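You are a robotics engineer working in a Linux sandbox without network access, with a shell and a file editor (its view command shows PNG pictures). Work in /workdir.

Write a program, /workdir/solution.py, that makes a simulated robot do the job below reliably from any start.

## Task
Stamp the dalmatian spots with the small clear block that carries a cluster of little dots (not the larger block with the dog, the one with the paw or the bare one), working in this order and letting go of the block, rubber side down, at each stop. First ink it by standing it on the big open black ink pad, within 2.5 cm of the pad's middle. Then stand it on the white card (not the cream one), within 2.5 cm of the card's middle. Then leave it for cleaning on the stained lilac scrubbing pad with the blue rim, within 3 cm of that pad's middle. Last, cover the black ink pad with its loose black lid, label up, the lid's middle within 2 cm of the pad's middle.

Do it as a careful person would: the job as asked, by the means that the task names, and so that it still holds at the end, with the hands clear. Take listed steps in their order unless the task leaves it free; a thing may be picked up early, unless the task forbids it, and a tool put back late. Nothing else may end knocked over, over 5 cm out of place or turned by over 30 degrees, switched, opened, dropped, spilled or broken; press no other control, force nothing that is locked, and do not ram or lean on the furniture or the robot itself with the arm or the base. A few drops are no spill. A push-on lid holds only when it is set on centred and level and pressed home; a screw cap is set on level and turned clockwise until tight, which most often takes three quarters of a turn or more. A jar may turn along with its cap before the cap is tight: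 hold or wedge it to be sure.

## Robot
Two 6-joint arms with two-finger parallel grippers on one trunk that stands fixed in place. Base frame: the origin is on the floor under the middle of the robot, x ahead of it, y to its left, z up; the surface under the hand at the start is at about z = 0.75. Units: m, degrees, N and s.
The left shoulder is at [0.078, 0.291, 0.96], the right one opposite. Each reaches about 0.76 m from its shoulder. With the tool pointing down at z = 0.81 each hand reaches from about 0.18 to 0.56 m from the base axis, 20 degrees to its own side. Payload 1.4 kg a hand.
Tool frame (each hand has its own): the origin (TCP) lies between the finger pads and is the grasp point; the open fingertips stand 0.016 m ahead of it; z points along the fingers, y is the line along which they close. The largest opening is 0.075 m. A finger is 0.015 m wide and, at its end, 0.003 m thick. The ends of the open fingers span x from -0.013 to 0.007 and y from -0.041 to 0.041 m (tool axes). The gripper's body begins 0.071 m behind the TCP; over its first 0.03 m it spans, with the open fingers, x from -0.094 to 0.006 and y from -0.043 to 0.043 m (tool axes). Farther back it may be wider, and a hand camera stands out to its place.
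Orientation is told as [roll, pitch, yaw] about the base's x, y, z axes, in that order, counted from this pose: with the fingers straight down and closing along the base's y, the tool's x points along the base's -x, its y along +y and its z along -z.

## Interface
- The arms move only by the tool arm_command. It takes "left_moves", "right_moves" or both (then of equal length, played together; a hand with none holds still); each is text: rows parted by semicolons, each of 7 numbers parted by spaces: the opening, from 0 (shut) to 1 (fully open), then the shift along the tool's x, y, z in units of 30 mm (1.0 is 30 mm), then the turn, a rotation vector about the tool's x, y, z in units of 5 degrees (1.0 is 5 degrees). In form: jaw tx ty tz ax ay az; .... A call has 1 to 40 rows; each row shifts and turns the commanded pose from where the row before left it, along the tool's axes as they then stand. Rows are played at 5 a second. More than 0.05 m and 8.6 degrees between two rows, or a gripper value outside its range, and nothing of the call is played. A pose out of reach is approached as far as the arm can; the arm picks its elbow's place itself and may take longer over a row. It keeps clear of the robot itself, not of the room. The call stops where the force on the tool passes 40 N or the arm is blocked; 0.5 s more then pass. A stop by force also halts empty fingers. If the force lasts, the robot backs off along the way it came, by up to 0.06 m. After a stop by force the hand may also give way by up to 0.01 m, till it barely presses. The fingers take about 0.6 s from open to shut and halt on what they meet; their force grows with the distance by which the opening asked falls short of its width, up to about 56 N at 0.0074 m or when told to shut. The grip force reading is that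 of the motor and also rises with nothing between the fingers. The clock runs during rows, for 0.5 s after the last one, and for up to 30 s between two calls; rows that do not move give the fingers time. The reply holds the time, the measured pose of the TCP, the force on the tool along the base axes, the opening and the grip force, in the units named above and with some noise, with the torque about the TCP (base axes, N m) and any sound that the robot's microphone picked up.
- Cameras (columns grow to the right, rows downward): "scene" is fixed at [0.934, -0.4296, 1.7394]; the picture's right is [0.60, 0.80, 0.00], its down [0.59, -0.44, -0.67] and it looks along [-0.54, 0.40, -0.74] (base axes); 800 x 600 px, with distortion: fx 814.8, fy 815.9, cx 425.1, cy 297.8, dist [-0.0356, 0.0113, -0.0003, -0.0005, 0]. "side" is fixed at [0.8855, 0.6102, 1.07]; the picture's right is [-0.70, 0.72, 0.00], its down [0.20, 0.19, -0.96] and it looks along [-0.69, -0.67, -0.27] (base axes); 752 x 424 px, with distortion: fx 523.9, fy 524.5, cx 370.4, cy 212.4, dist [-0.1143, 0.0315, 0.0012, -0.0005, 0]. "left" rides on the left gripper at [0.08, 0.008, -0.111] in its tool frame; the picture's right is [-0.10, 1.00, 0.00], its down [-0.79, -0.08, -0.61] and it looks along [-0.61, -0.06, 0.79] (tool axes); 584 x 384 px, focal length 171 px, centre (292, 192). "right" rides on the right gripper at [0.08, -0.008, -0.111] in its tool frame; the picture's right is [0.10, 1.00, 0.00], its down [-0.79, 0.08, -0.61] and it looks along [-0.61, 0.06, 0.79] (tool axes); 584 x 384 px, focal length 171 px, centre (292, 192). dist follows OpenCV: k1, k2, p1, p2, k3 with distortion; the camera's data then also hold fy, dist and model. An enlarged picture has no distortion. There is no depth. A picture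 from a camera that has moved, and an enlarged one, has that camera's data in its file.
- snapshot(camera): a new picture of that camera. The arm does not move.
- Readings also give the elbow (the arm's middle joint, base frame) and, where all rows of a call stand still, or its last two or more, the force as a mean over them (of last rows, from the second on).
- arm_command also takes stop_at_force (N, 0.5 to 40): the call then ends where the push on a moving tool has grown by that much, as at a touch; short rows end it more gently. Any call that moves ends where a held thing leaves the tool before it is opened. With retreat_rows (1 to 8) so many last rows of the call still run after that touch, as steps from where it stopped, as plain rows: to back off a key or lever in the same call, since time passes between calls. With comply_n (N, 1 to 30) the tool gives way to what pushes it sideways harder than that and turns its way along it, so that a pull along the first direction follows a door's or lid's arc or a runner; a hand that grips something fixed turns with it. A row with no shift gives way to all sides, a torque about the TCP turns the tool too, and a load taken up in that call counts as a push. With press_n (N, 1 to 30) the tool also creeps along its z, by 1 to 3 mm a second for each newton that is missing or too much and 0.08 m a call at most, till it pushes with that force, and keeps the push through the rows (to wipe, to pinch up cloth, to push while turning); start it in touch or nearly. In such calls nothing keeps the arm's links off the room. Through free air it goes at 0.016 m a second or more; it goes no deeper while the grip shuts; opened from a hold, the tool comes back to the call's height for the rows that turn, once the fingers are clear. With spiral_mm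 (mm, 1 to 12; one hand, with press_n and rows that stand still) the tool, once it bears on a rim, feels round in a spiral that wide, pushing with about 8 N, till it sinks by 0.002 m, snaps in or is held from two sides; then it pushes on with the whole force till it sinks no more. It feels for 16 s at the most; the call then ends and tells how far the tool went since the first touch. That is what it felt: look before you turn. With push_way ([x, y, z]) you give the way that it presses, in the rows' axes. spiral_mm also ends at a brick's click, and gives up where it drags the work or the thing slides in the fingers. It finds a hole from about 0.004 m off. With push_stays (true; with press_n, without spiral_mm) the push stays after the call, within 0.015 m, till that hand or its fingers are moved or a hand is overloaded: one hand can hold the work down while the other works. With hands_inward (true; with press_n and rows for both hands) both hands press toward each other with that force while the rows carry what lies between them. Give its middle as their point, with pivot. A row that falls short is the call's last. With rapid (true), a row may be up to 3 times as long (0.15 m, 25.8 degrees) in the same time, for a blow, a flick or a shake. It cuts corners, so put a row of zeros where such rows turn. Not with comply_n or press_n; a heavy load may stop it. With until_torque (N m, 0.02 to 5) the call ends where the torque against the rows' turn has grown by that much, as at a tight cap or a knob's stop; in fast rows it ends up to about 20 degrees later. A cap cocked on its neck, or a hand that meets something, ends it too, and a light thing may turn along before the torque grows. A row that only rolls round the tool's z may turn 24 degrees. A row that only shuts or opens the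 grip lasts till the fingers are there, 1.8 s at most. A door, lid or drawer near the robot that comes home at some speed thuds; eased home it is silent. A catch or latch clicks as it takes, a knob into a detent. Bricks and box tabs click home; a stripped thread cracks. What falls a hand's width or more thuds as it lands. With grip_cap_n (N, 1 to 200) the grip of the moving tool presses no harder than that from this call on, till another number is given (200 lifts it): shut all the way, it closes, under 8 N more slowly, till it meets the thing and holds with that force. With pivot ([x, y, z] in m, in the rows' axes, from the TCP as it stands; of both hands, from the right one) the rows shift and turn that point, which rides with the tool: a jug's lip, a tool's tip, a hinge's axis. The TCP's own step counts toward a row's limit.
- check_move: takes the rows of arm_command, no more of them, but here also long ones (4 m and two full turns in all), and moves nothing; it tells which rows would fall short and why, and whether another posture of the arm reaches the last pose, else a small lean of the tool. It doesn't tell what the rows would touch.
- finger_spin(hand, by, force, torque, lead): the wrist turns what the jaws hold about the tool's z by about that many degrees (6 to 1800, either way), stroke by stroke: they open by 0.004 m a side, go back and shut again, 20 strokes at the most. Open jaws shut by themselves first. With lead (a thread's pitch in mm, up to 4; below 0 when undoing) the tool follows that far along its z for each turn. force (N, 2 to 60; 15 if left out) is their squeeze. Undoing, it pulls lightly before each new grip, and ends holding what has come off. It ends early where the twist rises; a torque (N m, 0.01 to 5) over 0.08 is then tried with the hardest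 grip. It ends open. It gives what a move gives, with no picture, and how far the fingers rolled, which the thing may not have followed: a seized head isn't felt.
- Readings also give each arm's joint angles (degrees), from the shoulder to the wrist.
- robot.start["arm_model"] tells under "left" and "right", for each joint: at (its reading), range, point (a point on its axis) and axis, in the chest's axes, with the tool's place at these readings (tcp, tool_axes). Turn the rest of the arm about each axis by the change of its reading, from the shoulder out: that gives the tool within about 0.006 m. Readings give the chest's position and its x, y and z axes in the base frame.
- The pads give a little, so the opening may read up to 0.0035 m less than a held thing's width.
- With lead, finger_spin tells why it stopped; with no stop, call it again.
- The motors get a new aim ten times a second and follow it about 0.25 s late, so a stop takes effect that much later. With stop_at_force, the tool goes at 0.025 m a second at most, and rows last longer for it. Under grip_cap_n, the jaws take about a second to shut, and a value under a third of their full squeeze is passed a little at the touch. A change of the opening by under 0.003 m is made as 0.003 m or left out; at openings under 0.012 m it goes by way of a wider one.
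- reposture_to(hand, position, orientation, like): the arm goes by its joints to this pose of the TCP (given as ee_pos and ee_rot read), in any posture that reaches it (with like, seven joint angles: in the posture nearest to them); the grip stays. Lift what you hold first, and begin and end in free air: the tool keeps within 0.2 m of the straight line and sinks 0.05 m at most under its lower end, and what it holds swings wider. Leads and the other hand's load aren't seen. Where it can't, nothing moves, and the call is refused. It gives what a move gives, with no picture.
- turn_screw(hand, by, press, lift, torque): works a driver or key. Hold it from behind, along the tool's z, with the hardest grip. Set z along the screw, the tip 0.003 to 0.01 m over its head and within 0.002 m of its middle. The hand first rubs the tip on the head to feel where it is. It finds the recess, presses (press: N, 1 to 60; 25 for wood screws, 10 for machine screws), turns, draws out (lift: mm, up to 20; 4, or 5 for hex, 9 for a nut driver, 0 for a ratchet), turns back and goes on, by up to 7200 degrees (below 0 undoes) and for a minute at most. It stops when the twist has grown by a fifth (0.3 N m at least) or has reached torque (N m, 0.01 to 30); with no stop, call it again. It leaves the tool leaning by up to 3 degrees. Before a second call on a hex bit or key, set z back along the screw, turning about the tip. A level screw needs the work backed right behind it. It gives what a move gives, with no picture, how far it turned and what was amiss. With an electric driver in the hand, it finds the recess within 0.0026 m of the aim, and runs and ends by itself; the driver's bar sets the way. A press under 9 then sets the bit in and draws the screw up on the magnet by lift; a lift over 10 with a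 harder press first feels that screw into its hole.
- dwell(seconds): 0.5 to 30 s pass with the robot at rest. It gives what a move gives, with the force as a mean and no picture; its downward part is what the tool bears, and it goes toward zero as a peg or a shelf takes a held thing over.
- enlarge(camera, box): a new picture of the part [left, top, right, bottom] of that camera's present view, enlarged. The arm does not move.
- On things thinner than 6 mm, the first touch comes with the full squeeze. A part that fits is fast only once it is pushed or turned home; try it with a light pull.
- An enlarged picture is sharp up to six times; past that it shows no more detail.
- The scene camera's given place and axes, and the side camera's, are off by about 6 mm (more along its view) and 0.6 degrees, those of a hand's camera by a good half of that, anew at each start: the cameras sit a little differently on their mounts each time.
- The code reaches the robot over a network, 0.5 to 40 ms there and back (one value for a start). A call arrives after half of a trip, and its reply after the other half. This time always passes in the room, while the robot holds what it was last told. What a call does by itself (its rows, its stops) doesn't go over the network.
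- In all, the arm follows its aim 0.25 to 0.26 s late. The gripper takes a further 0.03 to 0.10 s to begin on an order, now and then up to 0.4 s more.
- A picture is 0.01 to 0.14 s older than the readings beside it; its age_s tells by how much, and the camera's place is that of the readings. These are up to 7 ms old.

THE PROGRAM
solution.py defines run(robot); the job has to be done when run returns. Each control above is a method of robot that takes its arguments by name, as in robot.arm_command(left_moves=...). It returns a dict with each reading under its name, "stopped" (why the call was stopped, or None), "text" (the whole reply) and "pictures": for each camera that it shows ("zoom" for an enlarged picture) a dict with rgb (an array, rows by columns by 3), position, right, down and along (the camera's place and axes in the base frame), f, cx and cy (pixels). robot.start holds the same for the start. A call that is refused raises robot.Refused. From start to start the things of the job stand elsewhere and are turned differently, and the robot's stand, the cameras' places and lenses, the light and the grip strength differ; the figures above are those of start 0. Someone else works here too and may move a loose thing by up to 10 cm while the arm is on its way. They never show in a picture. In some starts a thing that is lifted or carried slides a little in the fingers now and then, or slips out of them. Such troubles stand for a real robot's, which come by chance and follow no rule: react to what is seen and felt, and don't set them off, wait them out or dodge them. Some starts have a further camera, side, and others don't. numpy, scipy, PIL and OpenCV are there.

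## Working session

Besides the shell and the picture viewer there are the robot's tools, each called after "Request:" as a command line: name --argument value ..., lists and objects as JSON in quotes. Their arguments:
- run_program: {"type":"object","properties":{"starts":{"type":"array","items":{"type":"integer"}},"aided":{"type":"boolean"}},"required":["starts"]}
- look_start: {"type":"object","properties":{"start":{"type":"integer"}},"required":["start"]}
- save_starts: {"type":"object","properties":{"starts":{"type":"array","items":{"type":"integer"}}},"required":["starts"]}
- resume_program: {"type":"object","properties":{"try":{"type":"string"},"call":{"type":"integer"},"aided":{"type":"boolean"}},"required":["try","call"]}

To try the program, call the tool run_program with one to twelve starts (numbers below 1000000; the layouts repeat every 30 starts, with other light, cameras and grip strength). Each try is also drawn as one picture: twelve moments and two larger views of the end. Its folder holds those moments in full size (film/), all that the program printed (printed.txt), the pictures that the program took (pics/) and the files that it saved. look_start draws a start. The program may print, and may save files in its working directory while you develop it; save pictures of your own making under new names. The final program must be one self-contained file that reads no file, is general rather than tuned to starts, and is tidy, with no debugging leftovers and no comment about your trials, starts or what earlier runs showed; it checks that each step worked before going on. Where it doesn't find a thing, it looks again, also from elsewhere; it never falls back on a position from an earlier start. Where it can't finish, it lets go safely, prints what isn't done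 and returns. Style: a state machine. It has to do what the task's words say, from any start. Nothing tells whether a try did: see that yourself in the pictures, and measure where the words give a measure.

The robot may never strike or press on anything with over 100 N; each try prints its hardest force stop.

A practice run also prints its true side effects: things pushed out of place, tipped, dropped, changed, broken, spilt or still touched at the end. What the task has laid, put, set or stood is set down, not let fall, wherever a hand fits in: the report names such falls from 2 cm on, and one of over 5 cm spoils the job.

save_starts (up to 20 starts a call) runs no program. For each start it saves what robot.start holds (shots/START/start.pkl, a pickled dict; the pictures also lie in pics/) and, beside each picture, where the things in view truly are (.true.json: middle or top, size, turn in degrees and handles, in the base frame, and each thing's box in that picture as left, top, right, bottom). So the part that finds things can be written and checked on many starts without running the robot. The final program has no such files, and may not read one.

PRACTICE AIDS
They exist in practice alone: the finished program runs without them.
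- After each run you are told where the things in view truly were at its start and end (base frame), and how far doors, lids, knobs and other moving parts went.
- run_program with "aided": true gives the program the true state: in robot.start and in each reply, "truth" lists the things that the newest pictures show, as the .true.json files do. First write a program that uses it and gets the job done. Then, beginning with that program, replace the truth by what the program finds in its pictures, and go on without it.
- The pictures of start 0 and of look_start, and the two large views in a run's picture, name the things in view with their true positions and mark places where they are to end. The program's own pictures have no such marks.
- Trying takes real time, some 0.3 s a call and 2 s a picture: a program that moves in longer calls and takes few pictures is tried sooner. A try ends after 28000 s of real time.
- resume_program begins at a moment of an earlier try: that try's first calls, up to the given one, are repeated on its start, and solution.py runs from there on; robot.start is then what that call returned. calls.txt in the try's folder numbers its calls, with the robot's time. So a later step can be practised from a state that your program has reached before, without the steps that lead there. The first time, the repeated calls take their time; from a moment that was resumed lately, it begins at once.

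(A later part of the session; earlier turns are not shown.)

```bash
cd /workdir && cat src/a_geom.py
```

```text
"""Stamp with the small dotted block (ink pad, white card, scrubbing pad), then cover the ink pad.

World keeps one Kalman filter over the things' places and the errors of cameras and arms,
Eyes feeds it from pictures, Planner picks hands and grips, and Job is the state machine.
Units are metres and radians. A station is a pose of a hand: [x, y, z, yaw, tilt], where the
fingers close level and lean by tilt toward the direction yaw.
"""
from collections import Counter, namedtuple

import cv2
import numpy as np
from scipy import ndimage
from scipy.spatial.transform import Rotation

# ---------------------------------------------------------------- the robot

TABLE = 0.75
DESK = ((0.17, 0.76), (-0.48, 0.48))
SIDES = ("left", "right")
ARM_BASE = {"left": np.array([0.06, 0.3, 0.96]), "right": np.array([0.06, -0.3, 0.96])}
SHOULDER, UPPER_ARM, FOREARM, WRIST = 0.02, 0.264, 0.2523, 0.074
WRIST_TO_TCP = np.array([0.044, 0.0, 0.1663])
JOINT_LOW = np.radians([-140, -88, 0, -74, -70, -118])
JOINT_HIGH = np.radians([140, 118, 161, 101, 70, 118])
PLATE_FRONT, PLATE_TOP, COLUMN_RADIUS = 0.18, 0.865, 0.092
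FULL_GAP = 0.075
CAMERA_PLACE = np.array([0.08, 0.0, -0.111])
UP = np.array([0.0, 0.0, 1.0])

# The edge of the fully open +y finger as the hand's camera sees it: inner root, tip, outer root.
FINGER_EDGE = 1e-3 * np.array([
    (-34.1, 37.5, -27.5), (-20.1, 37.5, -4.5), (-6.3, 37.5, 12.5), (4.7, 38.1, 16.4),
    (4.7, 41.2, 16.4), (7.8, 42.7, -6.5), (7.8, 44.1, -14.8), (7.8, 51.6, -32.5)])
FINGER_BASE = 1e-3 * np.array([
    (8, 65, -46), (8, 65, -60), (8, 65, -76), (8, 37.5, -76),
    (-94, 65, -58), (-94, 65, -76), (-94, 37.5, -58), (-60, 37.5, -50)])
PALM = 1e-3 * np.array([(x, y, z) for x in (-94, 8) for y in (-45, 45) for z in (-71, -101)])
CAMERA_BOX = CAMERA_PLACE + 1e-3 * np.array(
    [(x, y, z) for x in (-14, 16) for y in (-22, 22) for z in (-18, 12)])
# The palm in the hand's own picture, as slopes of the lines of sight (right, down).
PALM_IN_VIEW = np.array([(-0.85, 0.29), (0.85, 0.29), (0.6, 0.8), (0.45, 1.2), (-0.45, 1.2), (-0.6, 0.8)])


def turn(vector):
    return Rotation.from_rotvec(vector).as_matrix()


def turn_between(first, second):
    """Rotation vector, in the axes of the first, that leads to the second."""
    return Rotation.from_matrix(np.swapaxes(first, -1, -2) @ second).as_rotvec()


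def wrap(angle, period=2 * np.pi):
    return (angle + period / 2) % period - period / 2


def dot(a, b):
    return np.sum(a * b, axis=-1)


def heading(angle):
    return np.stack([np.cos(angle), np.sin(angle), np.zeros_like(angle)], axis=-1)


def bearing(side, place):
    return np.arctan2(place[..., 1] - ARM_BASE[side][1], place[..., 0] - ARM_BASE[side][0])


def tool_axes(stations):
    ahead, tilt = heading(stations[..., 3]), stations[..., 4, None]
    x = -ahead * np.cos(tilt) - UP * np.sin(tilt)
    z = ahead * np.sin(tilt) - UP * np.cos(tilt)
    return np.stack([x, np.cross(z, x), z], axis=-1)


def station_of(place, axes):
    return np.r_[place, np.arctan2(-axes[0, 1], axes[1, 1]), np.arcsin(-axes[2, 0])]


def joints_for(side, place, axes):
    """Joint angles for a pose of the tool, and how much farther the arm could stretch."""
    wrist = place - axes @ WRIST_TO_TCP
    swing = bearing(side, wrist)
    out, across = heading(swing), heading(swing + np.pi / 2)
    x, z = axes[..., 0], axes[..., 2]
    pitch = np.arctan2(dot(z, out), z[..., 2]) % (2 * np.pi)
    ahead = dot(wrist - ARM_BASE[side], out) - SHOULDER - WRIST * np.sin(pitch)
    above = wrist[..., 2] - ARM_BASE[side][2] - WRIST * np.cos(pitch)
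    span = np.hypot(ahead, above)
    bend = np.arccos(np.clip((span**2 - UPPER_ARM**2 - FOREARM**2) / (2 * UPPER_ARM * FOREARM), -1, 1))
    lift = np.arctan2(ahead, above) - np.arctan2(FOREARM * np.sin(bend), UPPER_ARM + FOREARM * np.cos(bend))
    unrolled = out * np.cos(pitch)[..., None] - UP * np.sin(pitch)[..., None]
    roll = np.arctan2(dot(np.cross(unrolled, x), z), dot(unrolled, x))
    joints = np.stack([swing, lift, bend, pitch - lift - bend, np.arcsin(dot(z, across)), roll], axis=-1)
    return joints, UPPER_ARM + FOREARM - span


def links_at(side, joints):
    """The arm's joints from the shoulder to the TCP as points, and the tool's axes."""
    out, across = heading(joints[..., 0]), heading(joints[..., 0] + np.pi / 2)
    pitches = np.cumsum(joints[..., 1:4], axis=-1)
    points = [ARM_BASE[side] + SHOULDER * out]
    for k, length in enumerate((UPPER_ARM, FOREARM, WRIST)):
        along = out * np.sin(pitches[..., k, None]) + UP * np.cos(pitches[..., k, None])
        points.append(points[-1] + length * along)
    lean, roll = joints[..., 4, None], joints[..., 5, None]
    z = along * np.cos(lean) + across * np.sin(lean)
    unrolled = np.cross(across, along)
    x = unrolled * np.cos(roll) + np.cross(z, unrolled) * np.sin(roll)
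    axes = np.stack([x, np.cross(z, x), z], axis=-1)
    return points + [points[-1] + axes @ WRIST_TO_TCP], axes


def droop(joints):
    """How far shoulder and wrist give under the arm's own weight, beyond their readings."""
    levers = np.sin(np.cumsum(joints[..., 1:4], axis=-1)) * [UPPER_ARM, FOREARM, WRIST + 0.04]
    give = np.zeros_like(joints)
    give[..., 1] = 0.03 * levers.sum(axis=-1)
    give[..., 3] = 0.1 * levers[..., 2]
    return give


def finger_points(gap):
    """Corner points of the two fingers, in the tool's axes."""
    finger = np.vstack([FINGER_EDGE, FINGER_BASE]) - [0, (FULL_GAP - gap) / 2, 0]
    return finger, finger * [1, -1, 1]


def tip_depth(tilt):
    """How far the fingertips reach below the TCP."""
    return np.max([x * np.sin(tilt) + z * np.cos(tilt) for x, _, z in FINGER_EDGE[2:4]], axis=0)


# ---------------------------------------------------------------- the things

def rounded_box(length, width, radius, height, bulge=0.0):
    """A level ring of points round a box with round corners and bulging long sides."""
    a, b = length / 2, width / 2
    arc = np.linspace(0, np.pi / 2, 5)
    quarter = np.vstack([np.c_[a - radius + radius * np.cos(arc), b - radius + radius * np.sin(arc)],
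                         [((a - radius) * k / 3, b) for k in (2, 1)]])
    quarter[:, 1] *= 1 - bulge / b * (quarter[:, 0] / a) ** 2
    half = np.vstack([quarter, [(0, b)], quarter[::-1] * [-1, 1]])
    ring = np.vstack([half, -half])
    return np.c_[ring, np.full(len(ring), height)]


class Shape:
    """A flat thing: an upright rim, and perhaps a smaller raised top."""

    def __init__(self, length, width, radius, rim, bulge=0.0, raised=None):
        self.half = np.array([length, width]) / 2
        self.rim = rim
        self.height = raised[3] if raised else rim
        self.foot = rounded_box(length, width, radius, 0.0, bulge)
        self.points = np.vstack([self.foot, self.foot + rim * UP] + ([rounded_box(*raised)] if raised else []))

    def distance(self, pose, places):
        """Level distance from the outline to places; below zero inside."""
        offset = places[..., :2] - pose[:2]
        c, s = np.cos(pose[2]), np.sin(pose[2])
        beyond = np.abs(offset @ np.array([[c, -s], [s, c]])) - self.half
        return np.linalg.norm(np.maximum(beyond, 0), axis=-1) + np.minimum(beyond.max(axis=-1), 0)


SHAPES = {
    "pad": Shape(0.0993, 0.0677, 0.0123, 0.0056, 0.0022, raised=(0.0733, 0.044, 0.0036, 0.0148)),
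    "lid": Shape(0.096, 0.066, 0.0117, 0.0097, 0.0021),
    "scrub": Shape(0.1267, 0.1032, 0.0124, 0.0086, raised=(0.107, 0.077, 0.006, 0.0138)),
    "card": Shape(0.1083, 0.0845, 0.0002, 0.0003),
    "block": Shape(0.042, 0.048, 0.002, 0.02),
}
OUTLINED = ("pad", "lid", "scrub", "card")
LID_SEAT, LID_ASKEW = 0.0056, 0.01
LABEL_MIDDLE, LABEL_HALF = np.array([0.0, -0.015]), np.array([0.039, 0.0095])
ACRYLIC_INDEX = 1.49
# The stamp's dots as seen from above, rubber side down: x, y, radius.
DOTS = 1e-3 * np.array([
    (1.7, 17.9, 1.77), (4.3, -1.3, 1.58), (9.2, -2.2, 1.43), (14.3, -3.4, 1.35), (0.7, -4.8, 2.18),
    (6.2, -5.8, 2.1), (11.5, -6.2, 1.92), (-4.0, -6.3, 1.39), (-7.2, -9.3, 1.97), (2.9, -9.0, 1.31),
    (-1.6, -9.7, 1.72), (10.6, -11.0, 1.67), (6.2, -11.4, 1.56), (1.6, -13.5, 2.06), (-4.4, -13.9, 2.26),
    (-9.4, -13.7, 1.59), (5.8, -15.0, 1.18), (-1.0, -17.4, 1.33), (-6.8, -17.8, 1.59)])


def placed(points, pose, level):
    """Points of a thing in the base frame, for its pose [x, y, yaw] on a surface at that level."""
    c, s = np.cos(pose[2]), np.sin(pose[2])
    return points @ np.array([[c, s, 0], [-s, c, 0], [0, 0, 1]]) + [pose[0], pose[1], level]


# ---------------------------------------------------------------- what is known

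Fit = namedtuple("Fit", "state used spread surprise")


class World:
    """A Kalman filter over the things' poses and the errors of the fixed cameras and of the arms."""

    CAMERA_ERROR = np.array([0.006] * 3 + [0.009] * 3)
    # An arm's error: joint offsets, shift of its base, and a rest that changes with the posture.
    ARM_MEAN = np.r_[0, -0.02, 0.008, 0, 0, 0, 0, 0, -0.004, np.zeros(6)]
    POSTURE_ERROR = np.array([0.0017] * 3 + [0.008] * 3)
    ARM_ERROR = np.r_[0.01, 0.009, 0.009, 0.04, 0.03, 0.04, 0.01, 0.005, 0.004, POSTURE_ERROR]
    ANYWHERE = np.array([0.2, 0.2, 2.0])

    def __init__(self):
        parts = [(name, np.zeros(6), self.CAMERA_ERROR) for name in ("scene", "side")]
        parts += [(side, self.ARM_MEAN, self.ARM_ERROR) for side in SIDES]
        parts += [(name, np.zeros(3), self.ANYWHERE) for name in SHAPES]
        ends = np.cumsum([len(mean) for _, mean, _ in parts])
        self.slot = {name: np.arange(end - len(mean), end) for (name, mean, _), end in zip(parts, ends)}
        self.state = np.concatenate([mean for _, mean, _ in parts])
        self.cov = np.diag(np.concatenate([error for _, _, error in parts]) ** 2)
        self.known = set()
        self.ever_seen = set()

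    def pose(self, name):
        return self.state[self.slot[name]]

    def apart(self, first, second):
        return np.linalg.norm(self.pose(first)[:2] - self.pose(second)[:2])

    def level(self, name, pose=None):
        """Height of the surface that the thing stands on."""
        pose = self.pose(name) if pose is None else pose
        if name == "lid" and "pad" in self.ever_seen and SHAPES["pad"].distance(self.pose("pad"), pose) < 0:
            seated = np.linalg.norm((pose - self.pose("pad"))[:2]) < 0.008
            return TABLE + (LID_SEAT if seated else LID_ASKEW)
        if name == "block":
            under = [SHAPES[other].height for other in OUTLINED
                     if other in self.ever_seen and SHAPES[other].distance(self.pose(other), pose) < 0]
            return TABLE + max(under, default=0.0)
        return TABLE

    def touching(self, name):
        """The known things that this one lies on or against."""
        foot = placed(np.vstack([SHAPES[name].foot, np.zeros(3)]), self.pose(name), TABLE)
        return [other for other in self.known - {name} if SHAPES[other].distance(self.pose(other), foot).min() < 0.002]

    def turned_alike(self, name, pose):
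        """The pose, or its half turn if that is nearer to how the thing was turned."""
        before = self.pose(name)[2]
        return np.r_[pose[:2], before + wrap(pose[2] - before, np.pi)]

    def seen(self, name):
        self.known.add(name)
        self.ever_seen.add(name)

    def lose(self, name, pose):
        self.known.discard(name)
        self.put(name, pose, self.ANYWHERE)

    def loosen(self, name):
        """Allow for a thing having been nudged."""
        self.cov[self.slot[name], self.slot[name]] += np.square([0.003, 0.003, 0.03])

    def put(self, name, pose, error):
        """Forget where the thing was and take it to be at this pose."""
        slot = self.slot[name]
        self.state[slot] = pose
        self.cov[slot, :] = self.cov[:, slot] = 0
        self.cov[slot, slot] = np.square(error)

    def arm_moved(self, side, amount):
        slot = self.slot[side][9:]
        keep = np.exp(-amount)
        self.state[slot] *= keep
        self.cov[slot, :] *= keep
        self.cov[:, slot] *= keep
        self.cov[slot, slot] += (1 - keep**2) * self.POSTURE_ERROR**2

    def true_tool(self, side, joints, state=None):
        """Where the tool really is at these joint readings."""
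        error = (self.state if state is None else state)[self.slot[side]]
        points, axes = links_at(side, joints + droop(joints) + error[:6])
        return points[-1] + error[6:9] + error[9:12], turn(error[12:]) @ axes

    def readings_for(self, side, stations):
        """The joint readings at which the tool really is at these stations, and the reach to spare."""
        error = self.state[self.slot[side]]
        places = stations[..., :3] - error[6:9] - error[9:12]
        joints, spare = joints_for(side, places, turn(-error[12:]) @ tool_axes(stations))
        joints = joints - error[:6]
        return joints - droop(joints), spare

    def fit(self, misses, names, start, outlier=np.inf, weight=1.0):
        """Gauss-Newton steps on misses(state), in units of their noise, against what is known."""
        used = np.concatenate([self.slot[name] for name in names])
        prior = np.linalg.inv(self.cov[np.ix_(used, used)])
        state = start.copy()
        nudges = 1e-5 * np.eye(len(state))[used]
        for _ in range(2):
            miss = misses(state)
            slopes = np.stack([(misses(state + nudge) - miss) / 1e-5 for nudge in nudges], axis=1)
            weighted = slopes.T * (weight / (1 + (miss / outlier) ** 2))
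            spread = np.linalg.inv(prior + weighted @ slopes)
            change = spread @ weighted @ (slopes @ (state - self.state)[used] - miss)
            state[used] = self.state[used] + change
        return Fit(state, used, spread, change @ prior @ change)

    def accept(self, fit):
        before = self.cov[np.ix_(fit.used, fit.used)]
        gain = np.linalg.solve(before, self.cov[fit.used]).T
        self.state = self.state + gain @ (fit.state - self.state)[fit.used]
        self.cov = self.cov - gain @ (before - fit.spread) @ gain.T
        self.cov = (self.cov + self.cov.T) / 2
```

```bash
cd /workdir && sed -n 1,330p src/b_see.py
```

```text
# ---------------------------------------------------------------- seeing

class Camera:
    """A lens at a place; the columns of axes are right, down and along."""

    def __init__(self, picture, place, axes):
        self.place, self.axes = place, axes
        self.focal = np.array([picture["f"], picture.get("fy") or picture["f"]])
        self.centre = np.array([picture["cx"], picture["cy"]]) - 0.5
        self.dist = picture.get("dist")

    def depth(self, points):
        return (points - self.place) @ self.axes[:, 2]

    def scale(self, point):
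        """Pixels to the metre at that point."""
        return self.focal[0] / max(self.depth(point), 0.02)

    def project(self, points):
        local = (points - self.place) @ self.axes
        slope = local[..., :2] / np.maximum(local[..., 2:], 0.005)
        if self.dist is not None:
            k1, k2, p1, p2, k3 = self.dist
            x, y = slope[..., :1], slope[..., 1:]
            r2 = np.minimum(x * x + y * y, 1.5)
            slope = slope * (1 + r2 * (k1 + r2 * (k2 + r2 * k3))) + np.concatenate(
                [2 * p1 * x * y + p2 * (r2 + 2 * x * x), p1 * (r2 + 2 * y * y) + 2 * p2 * x * y], axis=-1)
        return slope * self.focal + self.centre

    def through_block(self, points, top):
        """Where on the block's top face the camera sees points that lie under the acrylic."""
        away = points[..., :2] - self.place[:2]
        far = np.linalg.norm(away, axis=-1) + 1e-9
        inside = 0.0
        for _ in range(3):
            sine = (far - inside) / np.hypot(far - inside, self.place[2] - top) / ACRYLIC_INDEX
            inside = (top - points[..., 2]) * sine / np.sqrt(1 - sine**2)
        seen = points[..., :2] - away * (inside / far)[..., None]
        return np.concatenate([seen, np.full(far.shape + (1,), top)], axis=-1)


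def picture_axes(picture):
    u, _, v = np.linalg.svd(np.c_[picture["right"], picture["down"], picture["along"]])
    return u @ v


def sample(image, pixels):
    """The image's values at these pixels; zero outside it."""
    grid = np.clip(pixels, -9, 9999).astype(np.float32)
    if grid.ndim == 3:
        return cv2.remap(image, grid, None, cv2.INTER_LINEAR)
    return cv2.remap(image, grid[None], None, cv2.INTER_LINEAR)[0]


def level_grid(centre, span, cell, level):
    """Points of a level square; columns run along x and rows along y."""
    steps = cell * np.arange(-round(span / cell), round(span / cell) + 1)
    x, y = np.meshgrid(centre[0] + steps, centre[1] + steps)
    return np.dstack([x, y, np.full(x.shape, level)])


def steepest_rise(image, pixels, normals, reach):
    """The place of the steepest rise within reach of each pixel along its normal, and its size."""
    steps = np.arange(-reach - 1, reach + 1.1, 0.5)
    profile = sample(image, pixels[:, None] + steps[:, None] * normals[:, None])
    rise = profile[:, 4:] - profile[:, :-4]
    best = rise.argmax(axis=1)
    inner = np.clip(best, 1, rise.shape[1] - 2)
    before, peak, after = (rise[np.arange(len(rise)), inner + k] for k in (-1, 0, 1))
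    between = np.clip((after - before) / (2 * (2 * peak - before - after) + 1e-9), -1, 1)
    offset = steps[0] + 1 + 0.5 * (inner + between)
    return pixels + offset[:, None] * normals, np.where(best == inner, peak, 0)


def fit_mount(arm, pictures):
    """How the hand's camera sits on the tool (shift, turn), from the edges of the open fingers."""
    grey = [picture["rgb"].mean(axis=2) for picture in pictures]
    image = cv2.GaussianBlur(np.max([g / np.percentile(g, 70) for g in grey], axis=0).astype(np.float32), (0, 0), 1)
    place, axes = arm.to_tool(pictures[-1])
    share = (np.arange(6)[:, None, None] + 0.5) / 6
    way = np.diff(FINGER_EDGE, axis=0)
    points = (FINGER_EDGE[:-1] + share * way).reshape(-1, 3)
    ways = np.tile(way, (len(share), 1))
    points, ways = np.vstack([points, points * [1, -1, 1]]), np.vstack([ways, ways * [-1, 1, -1]])

    def pixels(mount, at):
        return Camera(pictures[-1], place + mount[:3], turn(mount[3:]) @ axes).project(at)

    prior = np.diag(1 / np.array([0.003] * 3 + [0.003] * 3) ** 2)
    mount = np.zeros(6)
    for reach in (24, 18, 12, 8, 5, 4, 4):
        now = pixels(mount, points)
        along = pixels(mount, points + 0.01 * ways) - now
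        normals = along[:, ::-1] * [1, -1] / np.linalg.norm(along, axis=1, keepdims=True)
        found, rise = steepest_rise(image, now, normals, reach)
        miss = dot(now - found, normals)
        slopes = np.stack([dot(pixels(mount + step, points) - now, normals) / 1e-5 for step in 1e-5 * np.eye(6)], 1)
        weighted = slopes.T * ((rise > 0.04) / (1 + (4 * miss / reach) ** 2))
        mount = np.linalg.solve(prior + weighted @ slopes, weighted @ (slopes @ mount - miss))
    return mount


class View:
    """One picture, with its camera as the filter sees it and a mask of what the robot hides."""

    def __init__(self, name, picture, world, arms):
        self.name, self.picture, self.world = name, picture, world
        self.rgb = np.asarray(picture["rgb"], np.float32)
        self.place, self.axes = np.array(picture["position"], float), picture_axes(picture)
        self.arm = arms.get(name)
        if self.arm:
            place, axes = self.arm.to_tool(picture)
            self.place, self.axes = place + self.arm.mount[:3], turn(self.arm.mount[3:]) @ axes
            self.joints = self.arm.joints
        self.clear = np.zeros(self.rgb.shape[:2], np.float32)
        self.clear[2:-2, 2:-2] = 1
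        for arm in arms.values():
            self.hide_arm(arm)

    def camera(self, state=None):
        state = self.world.state if state is None else state
        if self.arm:
            place, axes = self.world.true_tool(self.name, self.joints, state)
            return Camera(self.picture, place + axes @ self.place, axes @ self.axes)
        error = state[self.world.slot[self.name]]
        return Camera(self.picture, self.place + error[:3], turn(error[3:]) @ self.axes)

    def hide(self, pixels, margin):
        hull = cv2.convexHull(np.clip(pixels, -9999, 9999).round().astype(np.int32))
        cv2.fillConvexPoly(self.clear, hull, 0)
        cv2.polylines(self.clear, [hull], True, 0, int(np.clip(2 * margin, 1, 200)))

    def hide_solid(self, points, margin):
        camera = self.camera()
        if camera.depth(points).min() > 0.005:
            self.hide(camera.project(points), margin * camera.scale(points.mean(axis=0)))

    def hide_arm(self, arm):
        place, axes = self.world.true_tool(arm.side, arm.joints)
        own = arm is self.arm
        solids = list(finger_points(arm.gap))
        if own:
            camera = self.camera()
            self.hide(PALM_IN_VIEW * camera.focal + camera.centre, 1)
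        else:
            solids += [PALM, np.vstack([CAMERA_BOX, -WRIST_TO_TCP])]
            points = links_at(arm.side, arm.joints)[0][:-1] + [place + axes @ PALM.mean(axis=0)]
            for link in zip(points, points[1:]):
                self.hide_solid(np.array(link), 0.05)
        for solid in solids:
            self.hide_solid(place + solid @ axes.T, 0.0015 if own else 0.008)

    def hide_thing(self, name, pose, level):
        self.hide_solid(placed(SHAPES[name].points, pose, level), 0.004)

    def shows(self, pixels):
        return sample(self.clear, pixels) > 0.99

    def shows_from_above(self, points):
        sight = self.camera().place - points.mean(axis=0)
        return sight[2] > 0.5 * np.linalg.norm(sight) and self.shows(self.camera().project(points)).mean() > 0.8

    def bare(self, places):
        """For each place, whether the desk round it shows no edges."""
        grey = np.log(cv2.GaussianBlur(self.rgb.mean(axis=2), (0, 0), 1) + 25)
        around = level_grid((0, 0), 0.055, 0.002, TABLE).reshape(-1, 3)
        pixels = self.camera().project(around + np.c_[places, np.zeros(len(places))][:, None])
        busy = sample(np.linalg.norm(slopes_of(grey), axis=2), pixels) > 0.035
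        return (busy & self.shows(pixels)).mean(axis=1) < 0.01

    def edge_image(self, name):
        """An image that rises by about 1 across the thing's outline, going outward."""
        grey = self.rgb.mean(axis=2)
        if name == "card":
            image = -6 * np.log(grey + 25)
        elif name == "scrub":
            image = 5 * (self.rgb[..., 0] - self.rgb[..., 2]) / (grey + 20)
        else:
            image = grey / 90
        return cv2.GaussianBlur(image, (0, 0), 0.8)


class OutlineFinder:
    """Finds the ink pad, the lid, the scrubbing pad or the card in a view by outline and colour."""

    CELL, DIRECTIONS = 0.002, 16
    FAINTEST = {"pad": 0.12, "lid": 0.12, "scrub": 0.12, "card": 0.33}
    Edges = namedtuple("Edges", "points normals found strong share")

    def __init__(self, view, name):
        self.view, self.name, self.world, self.shape = view, name, view.world, SHAPES[name]
        self.image = view.edge_image(name)

    def responses(self, grid):
        """For each direction a map of where an edge faces that way, and one of what is in sight."""
        camera = self.view.camera()
        layers = []
        for height in (0.0, self.shape.rim):
            pixels = camera.project(grid + height * UP)
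            flat = cv2.GaussianBlur(sample(self.image, pixels), (0, 0), 0.8)
            slope = np.dstack([cv2.Sobel(flat, cv2.CV_32F, 1, 0), cv2.Sobel(flat, cv2.CV_32F, 0, 1)]) / 2.5
            layers.append((slope, cv2.erode(np.float32(self.view.shows(pixels)), np.ones((3, 3)))))
        maps = []
        for normal in heading(np.arange(self.DIRECTIONS) * 2 * np.pi / self.DIRECTIONS):
            far_side = (grid - camera.place) @ normal > 0
            slope = np.where(far_side[..., None], layers[1][0], layers[0][0])
            seen = np.where(far_side, layers[1][1], layers[0][1])
            rise = slope @ np.float32(normal[:2])
            edge = np.clip(rise / 0.4, 0, 1) * (rise > 0.9 * np.linalg.norm(slope, axis=2)) * seen
            edge = cv2.GaussianBlur(cv2.dilate(edge, np.ones((5, 5))), (0, 0), 1) * seen
            maps.append(np.dstack([edge, seen])[::2, ::2])
        return maps

    def candidates(self, centre, span):
        """The poses round the centre at which the outline matches best."""
        border = int(np.hypot(*self.shape.half) / (2 * self.CELL)) + 1
        grid = level_grid(centre, span + 2 * self.CELL * border, self.CELL, TABLE)
        maps = self.responses(grid)
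        places = grid[::2, ::2][border:-border, border:-border]
        size = len(places)
        ring = np.vstack([self.shape.foot, self.shape.foot[:1]])
        length = np.r_[0, np.cumsum(np.linalg.norm(np.diff(ring, axis=0), axis=1))]
        stops = np.linspace(0, length[-1], 41)
        ring = np.stack([np.interp(stops, length, ring[:, k]) for k in range(3)], axis=1)
        yaws = np.radians(np.arange(0, 180, 7.5))
        scores = []
        for yaw in yaws:
            points = placed(ring, (0, 0, yaw), 0)[:, :2]
            way = np.diff(points, axis=0)
            facing = np.round(np.arctan2(-way[:, 0], way[:, 1]) / (2 * np.pi) * self.DIRECTIONS).astype(int)
            cells = np.round((points[1:] + points[:-1]) / (4 * self.CELL)).astype(int) + border
            total = sum(maps[k][row:row + size, col:col + size] for k, (col, row) in zip(facing, cells))
            scores.append(total[..., 0] / (total[..., 1] + 8))
        best = np.max(scores, axis=0)
        rows, cols = np.nonzero((best == ndimage.maximum_filter(best, 7)) & (best > 0.38))
        for k in np.argsort(-best[rows, cols])[:6]:
            row, col = rows[k], cols[k]
            yield np.r_[places[row, col, :2], yaws[np.argmax([score[row, col] for score in scores])]]

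    def colours_match(self, state, pose):
        """Whether the top face has this thing's colours against the desk round it; None if it is hidden."""
        camera, level = self.view.camera(state), self.world.level(self.name, pose)

        def colours(points):
            pixels = camera.project(placed(points, pose, level))
            return sample(self.view.rgb, pixels)[self.view.shows(pixels)] + 5

        def patch(half_length, ys):
            return colours(np.array([(x, y, self.shape.height) for y in ys
                                     for x in np.linspace(-half_length, half_length, 9)]))

        desk = colours(self.shape.foot * np.r_[1 + 0.016 / self.shape.half, 1])
        top = patch(0.7 * self.shape.half[0], np.linspace(-0.6, 0.6, 7) * self.shape.half[1])
        if len(desk) < 4 or len(top) < 10:
            return None
        desk = np.percentile(desk, 60, axis=0)
        top = top / desk
        bright = top.mean(axis=1)
        red, green, blue = np.median(top, axis=0) / np.median(bright)
        if self.name == "pad":
            return bool(np.mean(bright < 0.55) > 0.88)
        if self.name == "scrub":
            return bool(blue - green > 0.08 and red > green - 0.02)
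        if self.name == "card":
            return bool(np.mean(bright > 1.0) > 0.75 and abs(blue - red) < 0.12)
        rim = colours(self.shape.foot * np.r_[1 - 0.004 / self.shape.half, 1] + self.shape.rim * UP) / desk
        strips = [patch(0.033, [y, 2 * y]) / desk for y in (-0.01, 0.01)]
        return bool(len(rim) > 5 and np.mean(rim.mean(axis=1) < 0.55) > 0.6
                    and any(len(strip) > 5 and np.mean(strip.mean(axis=1) > 0.6) > 0.6 for strip in strips))

    def edges(self, state, level, reach):
        """Edges near the outline as it would look in that state."""
        camera, pose = self.view.camera(state), state[self.world.slot[self.name]]
        solid = placed(self.shape.points, pose, level)
        if camera.depth(solid).min() < 0.02:
            return None
        corners = camera.project(solid)
        hull = cv2.convexHull(np.float32(corners), returnPoints=False)[:, 0]
        hull = np.r_[hull, hull[0]]
        way = np.diff(corners[hull], axis=0)
        length = np.r_[0, np.cumsum(np.linalg.norm(way, axis=1))]
        stops = (np.arange(100) + 0.5) / 100 * length[-1]
        points = np.stack([np.interp(stops, length, self.shape.points[hull, k]) for k in range(3)], axis=1)
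        way = way[np.searchsorted(length, stops) - 1]
        normals = way[:, ::-1] * [1, -1] / np.linalg.norm(way, axis=1, keepdims=True)
        pixels = camera.project(placed(points, pose, level))
        reach = np.ceil(max(reach * camera.scale(solid.mean(axis=0)), 2))
        seen = np.all([self.view.shows(pixels + k * (reach + 1) * normals) for k in (-1, 0, 1)], axis=0)
        if seen.sum() < 20:
            return None
        found, rise = steepest_rise(self.image, pixels[seen], normals[seen], reach)
        strong = rise > max(self.FAINTEST[self.name], 0.25 * np.median(rise))
        return self.Edges(points[seen], normals[seen], found, strong, seen.mean())

    def refine(self, pose):
        """Fit the outline from a rough pose: the fit, the share in sight and the share that agrees."""
        world, names = self.world, (self.view.name, self.name)
        slot, level = world.slot[self.name], world.level(self.name, pose)
        scale = self.view.camera().scale(np.r_[pose[:2], level])

        def pixels(state, points):
            return self.view.camera(state).project(placed(points, state[slot], level))

        start = world.state.copy()
        start[slot] = pose
        marks = self.shape.foot[::5]
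        rough = pixels(start, marks)
        fit = world.fit(lambda state: (pixels(state, marks) - rough).ravel() / (0.003 * scale), names, start)
        noise = 0.25 + 0.0004 * scale
        for reach in (0.007, 0.004, 0.002):
            edges = self.edges(fit.state, level, reach)
            if edges is None or edges.strong.sum() < 12:
                return None, 0.0, 0.0

            def misses(state, edges=edges):
                return dot(pixels(state, edges.points) - edges.found, edges.normals)[edges.strong] / noise

            fit = world.fit(misses, names, fit.state, outlier=reach / 0.0015, weight=0.2)
        return fit, edges.share, np.sum(np.abs(misses(fit.state)) < 2) / len(edges.points)

    def confirm(self, pose):
        """Take the thing to be near this pose if the picture bears that out."""
        world, name = self.world, self.name
        pose = world.turned_alike(name, pose)
        if name in world.known:
            fit, share, agree = self.refine(pose)
            if fit and fit.surprise < 22 and share > 0.28 and agree > 0.7:
                if self.colours_match(fit.state, fit.state[world.slot[name]]) is not False:
                    world.accept(fit)
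```

```bash
cd /workdir && sed -n 330,600p src/b_see.py
```

```text
                    world.accept(fit)
                    return True
        before = world.state.copy(), world.cov.copy()
        world.put(name, pose, world.ANYWHERE)
        fit, share, agree = self.refine(pose)
        if fit and share > 0.55 and agree > 0.72 and self.colours_match(fit.state, fit.state[world.slot[name]]):
            world.accept(fit)
            return True
        world.state, world.cov = before
        return False

    def find(self, wanted):
        """True if the thing is seen, False if it is gone from its place, None if the view can't tell."""
        world, name = self.world, self.name
        centre, span, verdict = np.mean(DESK, axis=1), np.ptp(DESK, axis=1).max() / 2, None
        if name in world.known:
            edges = self.edges(world.state, world.level(name), 0.004)
            if edges and self.confirm(world.pose(name)):
                return True
            centre, span = world.pose(name), 0.14
            if edges and edges.share > 0.45:
                unlike = self.colours_match(world.state, centre) is False
                verdict = False if unlike or edges.strong.mean() < 0.35 else None
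            if verdict is None and not wanted:
                return None
        return any(on_desk(pose) and self.colours_match(world.state, pose) and self.confirm(pose)
                   for pose in self.candidates(centre, span)) or verdict


def slopes_of(image):
    return np.dstack([cv2.Sobel(image, cv2.CV_32F, 1, 0), cv2.Sobel(image, cv2.CV_32F, 0, 1)]) / 8


def within_dots(points):
    return (DOTS[:, 2] - np.linalg.norm(points[..., None, :2] - DOTS[:, :2], axis=-1)).max(axis=-1)


def within_backing(points):
    """The stamp's clear backing follows the dots and joins the lone one by a stem."""
    first, way = DOTS[0, :2], DOTS[1, :2] - DOTS[0, :2]
    along = np.clip((points[..., :2] - first) @ way / (way @ way), 0, 1)
    stem = 0.0018 - np.linalg.norm(points[..., :2] - first - along[..., None] * way, axis=-1)
    return np.maximum(within_dots(points) + 0.0015, stem)


def within_rings(points):
    """On the card, the dots show only their rims."""
    return 0.0004 - np.abs(within_dots(points) - 0.0003)


def within_label(points):
    return (LABEL_HALF - np.abs(points[..., :2] - LABEL_MIDDLE)).min(axis=-1)


# A pattern on a thing: how far points lie within it, the colour mix in which it is brighter,
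# and what the thing has to stand on for it to count.
Pattern = namedtuple("Pattern", "within mix faint least_likeness only_on", defaults=[None])
PATTERNS = {"block": (Pattern(within_dots, np.float32([-1, -1, -1]) / 3, 0.01, 0.65),
                      Pattern(within_dots, np.float32([2, -1, -1]) / 2, 0.004, 0.65),
                      Pattern(within_rings, np.float32([-1, -1, -1]) / 3, 0.01, 0.53, "card"),
                      Pattern(within_backing, np.float32([1, 1, 1]) / 3, 0.012, 0.76, "pad")),
            "lid": (Pattern(within_label, np.float32([1, 1, 1]) / 3, 0.04, 0.75),)}


class PatternFinder:
    """Finds the small block by its dots, or the lid by the light strip of its label."""

    CELL = {"block": 0.0006, "lid": 0.0012}
    HALF = 42

    def __init__(self, view, name, pattern):
        self.view, self.name, self.pattern, self.world = view, name, pattern, view.world
        self.cell, self.shape = self.CELL[name], SHAPES[name]
        self.own_grid = level_grid((0, 0), self.HALF * self.cell, self.cell, 0)
        self.within = pattern.within(self.own_grid) / self.cell
        self.shade = cv2.GaussianBlur(np.float32(np.clip(self.within + 0.5, 0, 1)), (0, 0), 0.7)

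    def on_top(self, camera, points, level):
        """Where on the thing's top face the pattern over these points of its foot shows."""
        if self.name == "block":
            return camera.through_block(points + 0.0012 * UP, level + self.shape.height)
        return points + self.shape.height * UP

    def flattened(self, grid, level):
        """The picture over a grid at the thing's foot, and what of it is in sight."""
        camera = self.view.camera()
        pixels = camera.project(self.on_top(camera, grid, level))
        blur = np.clip(0.4 * self.cell * camera.scale(grid.mean(axis=(0, 1))), 0.3, 4)
        flat = cv2.GaussianBlur(sample(cv2.GaussianBlur(self.view.rgb, (0, 0), blur), pixels), (0, 0), 0.7)
        return np.log(flat + 25) @ self.pattern.mix, cv2.erode(np.float32(self.view.shows(pixels)), np.ones((5, 5)))

    def matches(self, centre, span, level, yaws):
        """The poses within span of the centre at which most of the pattern's edges are found."""
        half = self.HALF
        grid = level_grid(centre, span + half * self.cell, self.cell, level)
        flat, seen = self.flattened(grid, level)
        field = slopes_of(flat)
        field *= (seen / np.sqrt(dot(field, field) + self.pattern.faint**2))[..., None]
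        best, best_yaw = -1.0, 0.0
        for yaw in yaws:
            warp = cv2.getRotationMatrix2D((half, half), -np.degrees(yaw), 1.0)
            edges = slopes_of(cv2.warpAffine(self.shade, warp, self.shade.shape))
            score = cv2.matchTemplate(field, edges / np.linalg.norm(edges, axis=2).sum(), cv2.TM_CCORR)
            best, best_yaw = np.maximum(score, best), np.where(score > best, yaw, best_yaw)
        rows, cols = np.nonzero((best == ndimage.maximum_filter(best, 21)) & (best > 0.25))
        return [np.r_[grid[rows[k] + half, cols[k] + half, :2], best_yaw[rows[k], cols[k]]]
                for k in np.argsort(-best[rows, cols])[:4]]

    def likeness(self, pose, level):
        """Correlation of the pattern with the picture, where it can show, apart from a gradual glare."""
        grid = placed(self.own_grid, pose, level)
        flat, seen = self.flattened(grid, level)
        on_face = self.shape.distance(pose, self.on_top(self.view.camera(), grid, level)) < -0.002
        near = self.within > -4
        used = near & on_face & (seen > 0)
        if used.sum() < 0.45 * near.sum():
            return 0.0
        values, glare = np.c_[flat[used], self.shade[used]], self.own_grid[used] + UP
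        return np.corrcoef((values - glare @ np.linalg.lstsq(glare, values, rcond=None)[0]).T)[0, 1]

    def has_body(self, pose, level):
        """Whether the lid's dark rim shows round the label, or the block's edges, which its print lacks."""
        grey = cv2.GaussianBlur(self.view.rgb.mean(axis=2), (0, 0), 0.8) + 25
        widths = np.linspace(-0.0015, 0.0015, 9) - (0.004 if self.name == "lid" else 0)
        rings = np.array([self.shape.foot * np.r_[1 + width / self.shape.half, 1] for width in widths])
        pixels = self.view.camera().project(placed(rings, pose, level + self.shape.height))
        across = sample(grey, pixels)[:, self.view.shows(pixels).all(axis=0)]
        if self.name == "block":
            return np.sum(across.max(axis=0) > 1.09 * across.min(axis=0)) > max(0.5 * across.shape[1], 6)
        label = placed(self.own_grid[self.within > 1], pose, level + self.shape.height)
        light = np.median(sample(grey, self.view.camera().project(label)))
        return np.sum(across.min(axis=0) < 0.6 * light) > max(0.85 * across.shape[1], 12)

    def accept(self, pose, level):
        world, slot = self.world, self.world.slot[self.name]
        marks = 0.015 * heading(np.radians([0, 120, 240]))

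        def pixels(state, pose):
            camera = self.view.camera(state)
            return camera.project(self.on_top(camera, placed(marks, pose, level), level)).ravel()

        pose = world.turned_alike(self.name, pose)
        found = pixels(world.state, pose)
        noise = 0.0007 * self.view.camera().scale(np.r_[pose[:2], level])

        def fitted():
            return world.fit(lambda state: (pixels(state, state[slot]) - found) / noise,
                             (self.view.name, self.name), world.state)

        if self.name not in world.known or fitted().surprise > 12:
            world.put(self.name, pose, world.ANYWHERE)
        world.accept(fitted())

    def can_be_at(self, place, margin=0.0):
        ground = self.pattern.only_on
        if ground:
            return ground in self.world.ever_seen and SHAPES[ground].distance(self.world.pose(ground), place) < margin
        return on_desk(place, margin)

    def find(self, centre, span, held_at=None):
        """Look within span of the centre; held_at is the level of a thing that is in the hand."""
        if not self.can_be_at(centre, 1.5 * span):
            return False
        first_level = held_at or self.world.level(self.name, centre)
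        for rough in self.matches(centre, span, first_level, np.radians(np.arange(0, 360, 6))):
            level = held_at or self.world.level(self.name, rough)
            near = 0.003 + 2 * abs(level - first_level)
            for pose in self.matches(rough, near, level, rough[2] + np.radians(np.arange(-5, 5.1, 1)))[:1]:
                alike = self.likeness(pose, level) > self.pattern.least_likeness
                if alike and self.can_be_at(pose) and self.has_body(pose, level):
                    self.accept(pose, level)
                    return True
        return False


def on_desk(place, margin=0.0):
    return all(low - margin < value < high + margin for value, (low, high) in zip(place, DESK))


class Eyes:
    """Takes pictures and brings what they show into the world."""

    FINGER_BOX = [202, 140, 382, 258]

    def __init__(self, robot, world, arms):
        self.robot, self.world, self.arms = robot, world, arms
        self.whole = dict(robot.start["pictures"])
        self.fixed = [name for name in ("scene", "side") if name in self.whole]

    def view(self, camera, picture=None):
        self.whole[camera] = picture or self.robot.snapshot(camera=camera)["pictures"][camera]
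        return View(camera, self.whole[camera], self.world, self.arms)

    def fingers(self, side):
        return self.robot.enlarge(camera=side, box=self.FINGER_BOX)["pictures"]["zoom"]

    def enlarged(self, view, centre, span):
        """An enlarged view of a square of the desk, or None where this camera can't see it."""
        camera = view.camera()
        square = level_grid(centre, span, span / 2, TABLE + 0.02).reshape(-1, 3)
        pixels = camera.project(square)
        sight = camera.place - square.mean(axis=0)
        if view.shows(pixels).mean() < 0.25 or sight[2] < 0.35 * np.linalg.norm(sight):
            return None
        size = np.array(view.clear.shape[::-1])
        pixels = np.clip(pixels, 0, size)
        half = size / 2 * np.clip((np.ptp(pixels, axis=0) / size).max(), 1 / 6, 1)
        middle = np.clip((pixels.min(axis=0) + pixels.max(axis=0)) / 2, half, size - half)
        box = [int(value) for value in np.r_[middle - half, middle + half]]
        picture = self.robot.enlarge(camera=view.name, box=box)["pictures"]["zoom"]
        return View(view.name, picture, self.world, self.arms)

    def outlines(self, view, wanted=None):
        """Look for each outlined thing in this view; gives the finder's verdict on the wanted one."""
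        world, verdicts, on_top = self.world, {}, []
        for arm in self.arms.values():
            if arm.load:
                on_top.append(arm.load.name)
                view.hide_thing(arm.load.name, *arm.load.pose_at(arm.station()))
        for name in PATTERNS:
            if name in world.known and name not in on_top and (name == "block" or world.touching(name)):
                on_top.append(name)
                view.hide_thing(name, world.pose(name), world.level(name))
        for name in sorted(OUTLINED, key=lambda name: name not in world.known):
            if name not in on_top:
                verdicts[name] = OutlineFinder(view, name).find(name == wanted)
                if verdicts[name]:
                    world.seen(name)
        return verdicts.get(wanted)

    def pattern(self, view, name, centre, span, held_at=None):
        """Whether an enlarged picture shows the block's dots or the lid's label within span of the centre."""
        close = self.enlarged(view, centre, span + SHAPES[name].half.max())
        found = close and any(PatternFinder(close, name, pattern).find(centre, span, held_at)
                              for pattern in PATTERNS[name])
        if found:
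            self.world.seen(name)
        return found

    def look(self, cameras, wanted=None):
        """Look through one camera after the other till the wanted thing is seen; verdicts as the finder's."""
        world, verdict = self.world, None
        for camera in cameras:
            view = self.view(camera)
            in_sight = wanted in PATTERNS and view.shows_from_above(
                placed(SHAPES[wanted].points, world.pose(wanted), world.level(wanted)))
            outline = self.outlines(view, wanted)
            if outline or wanted in PATTERNS and self.pattern(self.again(view), wanted, world.pose(wanted), 0.035):
                return True
            if in_sight or outline is False:
                verdict = False
        return verdict

    def again(self, view):
        """The same picture with only the robot masked."""
        return self.view(view.name, view.picture)

    def sweep(self, cameras, name, near, tiles):
        """Go through enlarged pictures of the desk, from the likeliest place outward."""
        centres = [centre for centre in level_grid(near, 0.96, 0.16, TABLE).reshape(-1, 3) if on_desk(centre, 0.07)]
        centres.sort(key=lambda centre: np.linalg.norm(centre[:2] - near[:2]))
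        views = (self.view(camera) for camera in cameras)
        return any(self.pattern(view, name, centre, 0.085) for view in views for centre in centres[:tiles])
```

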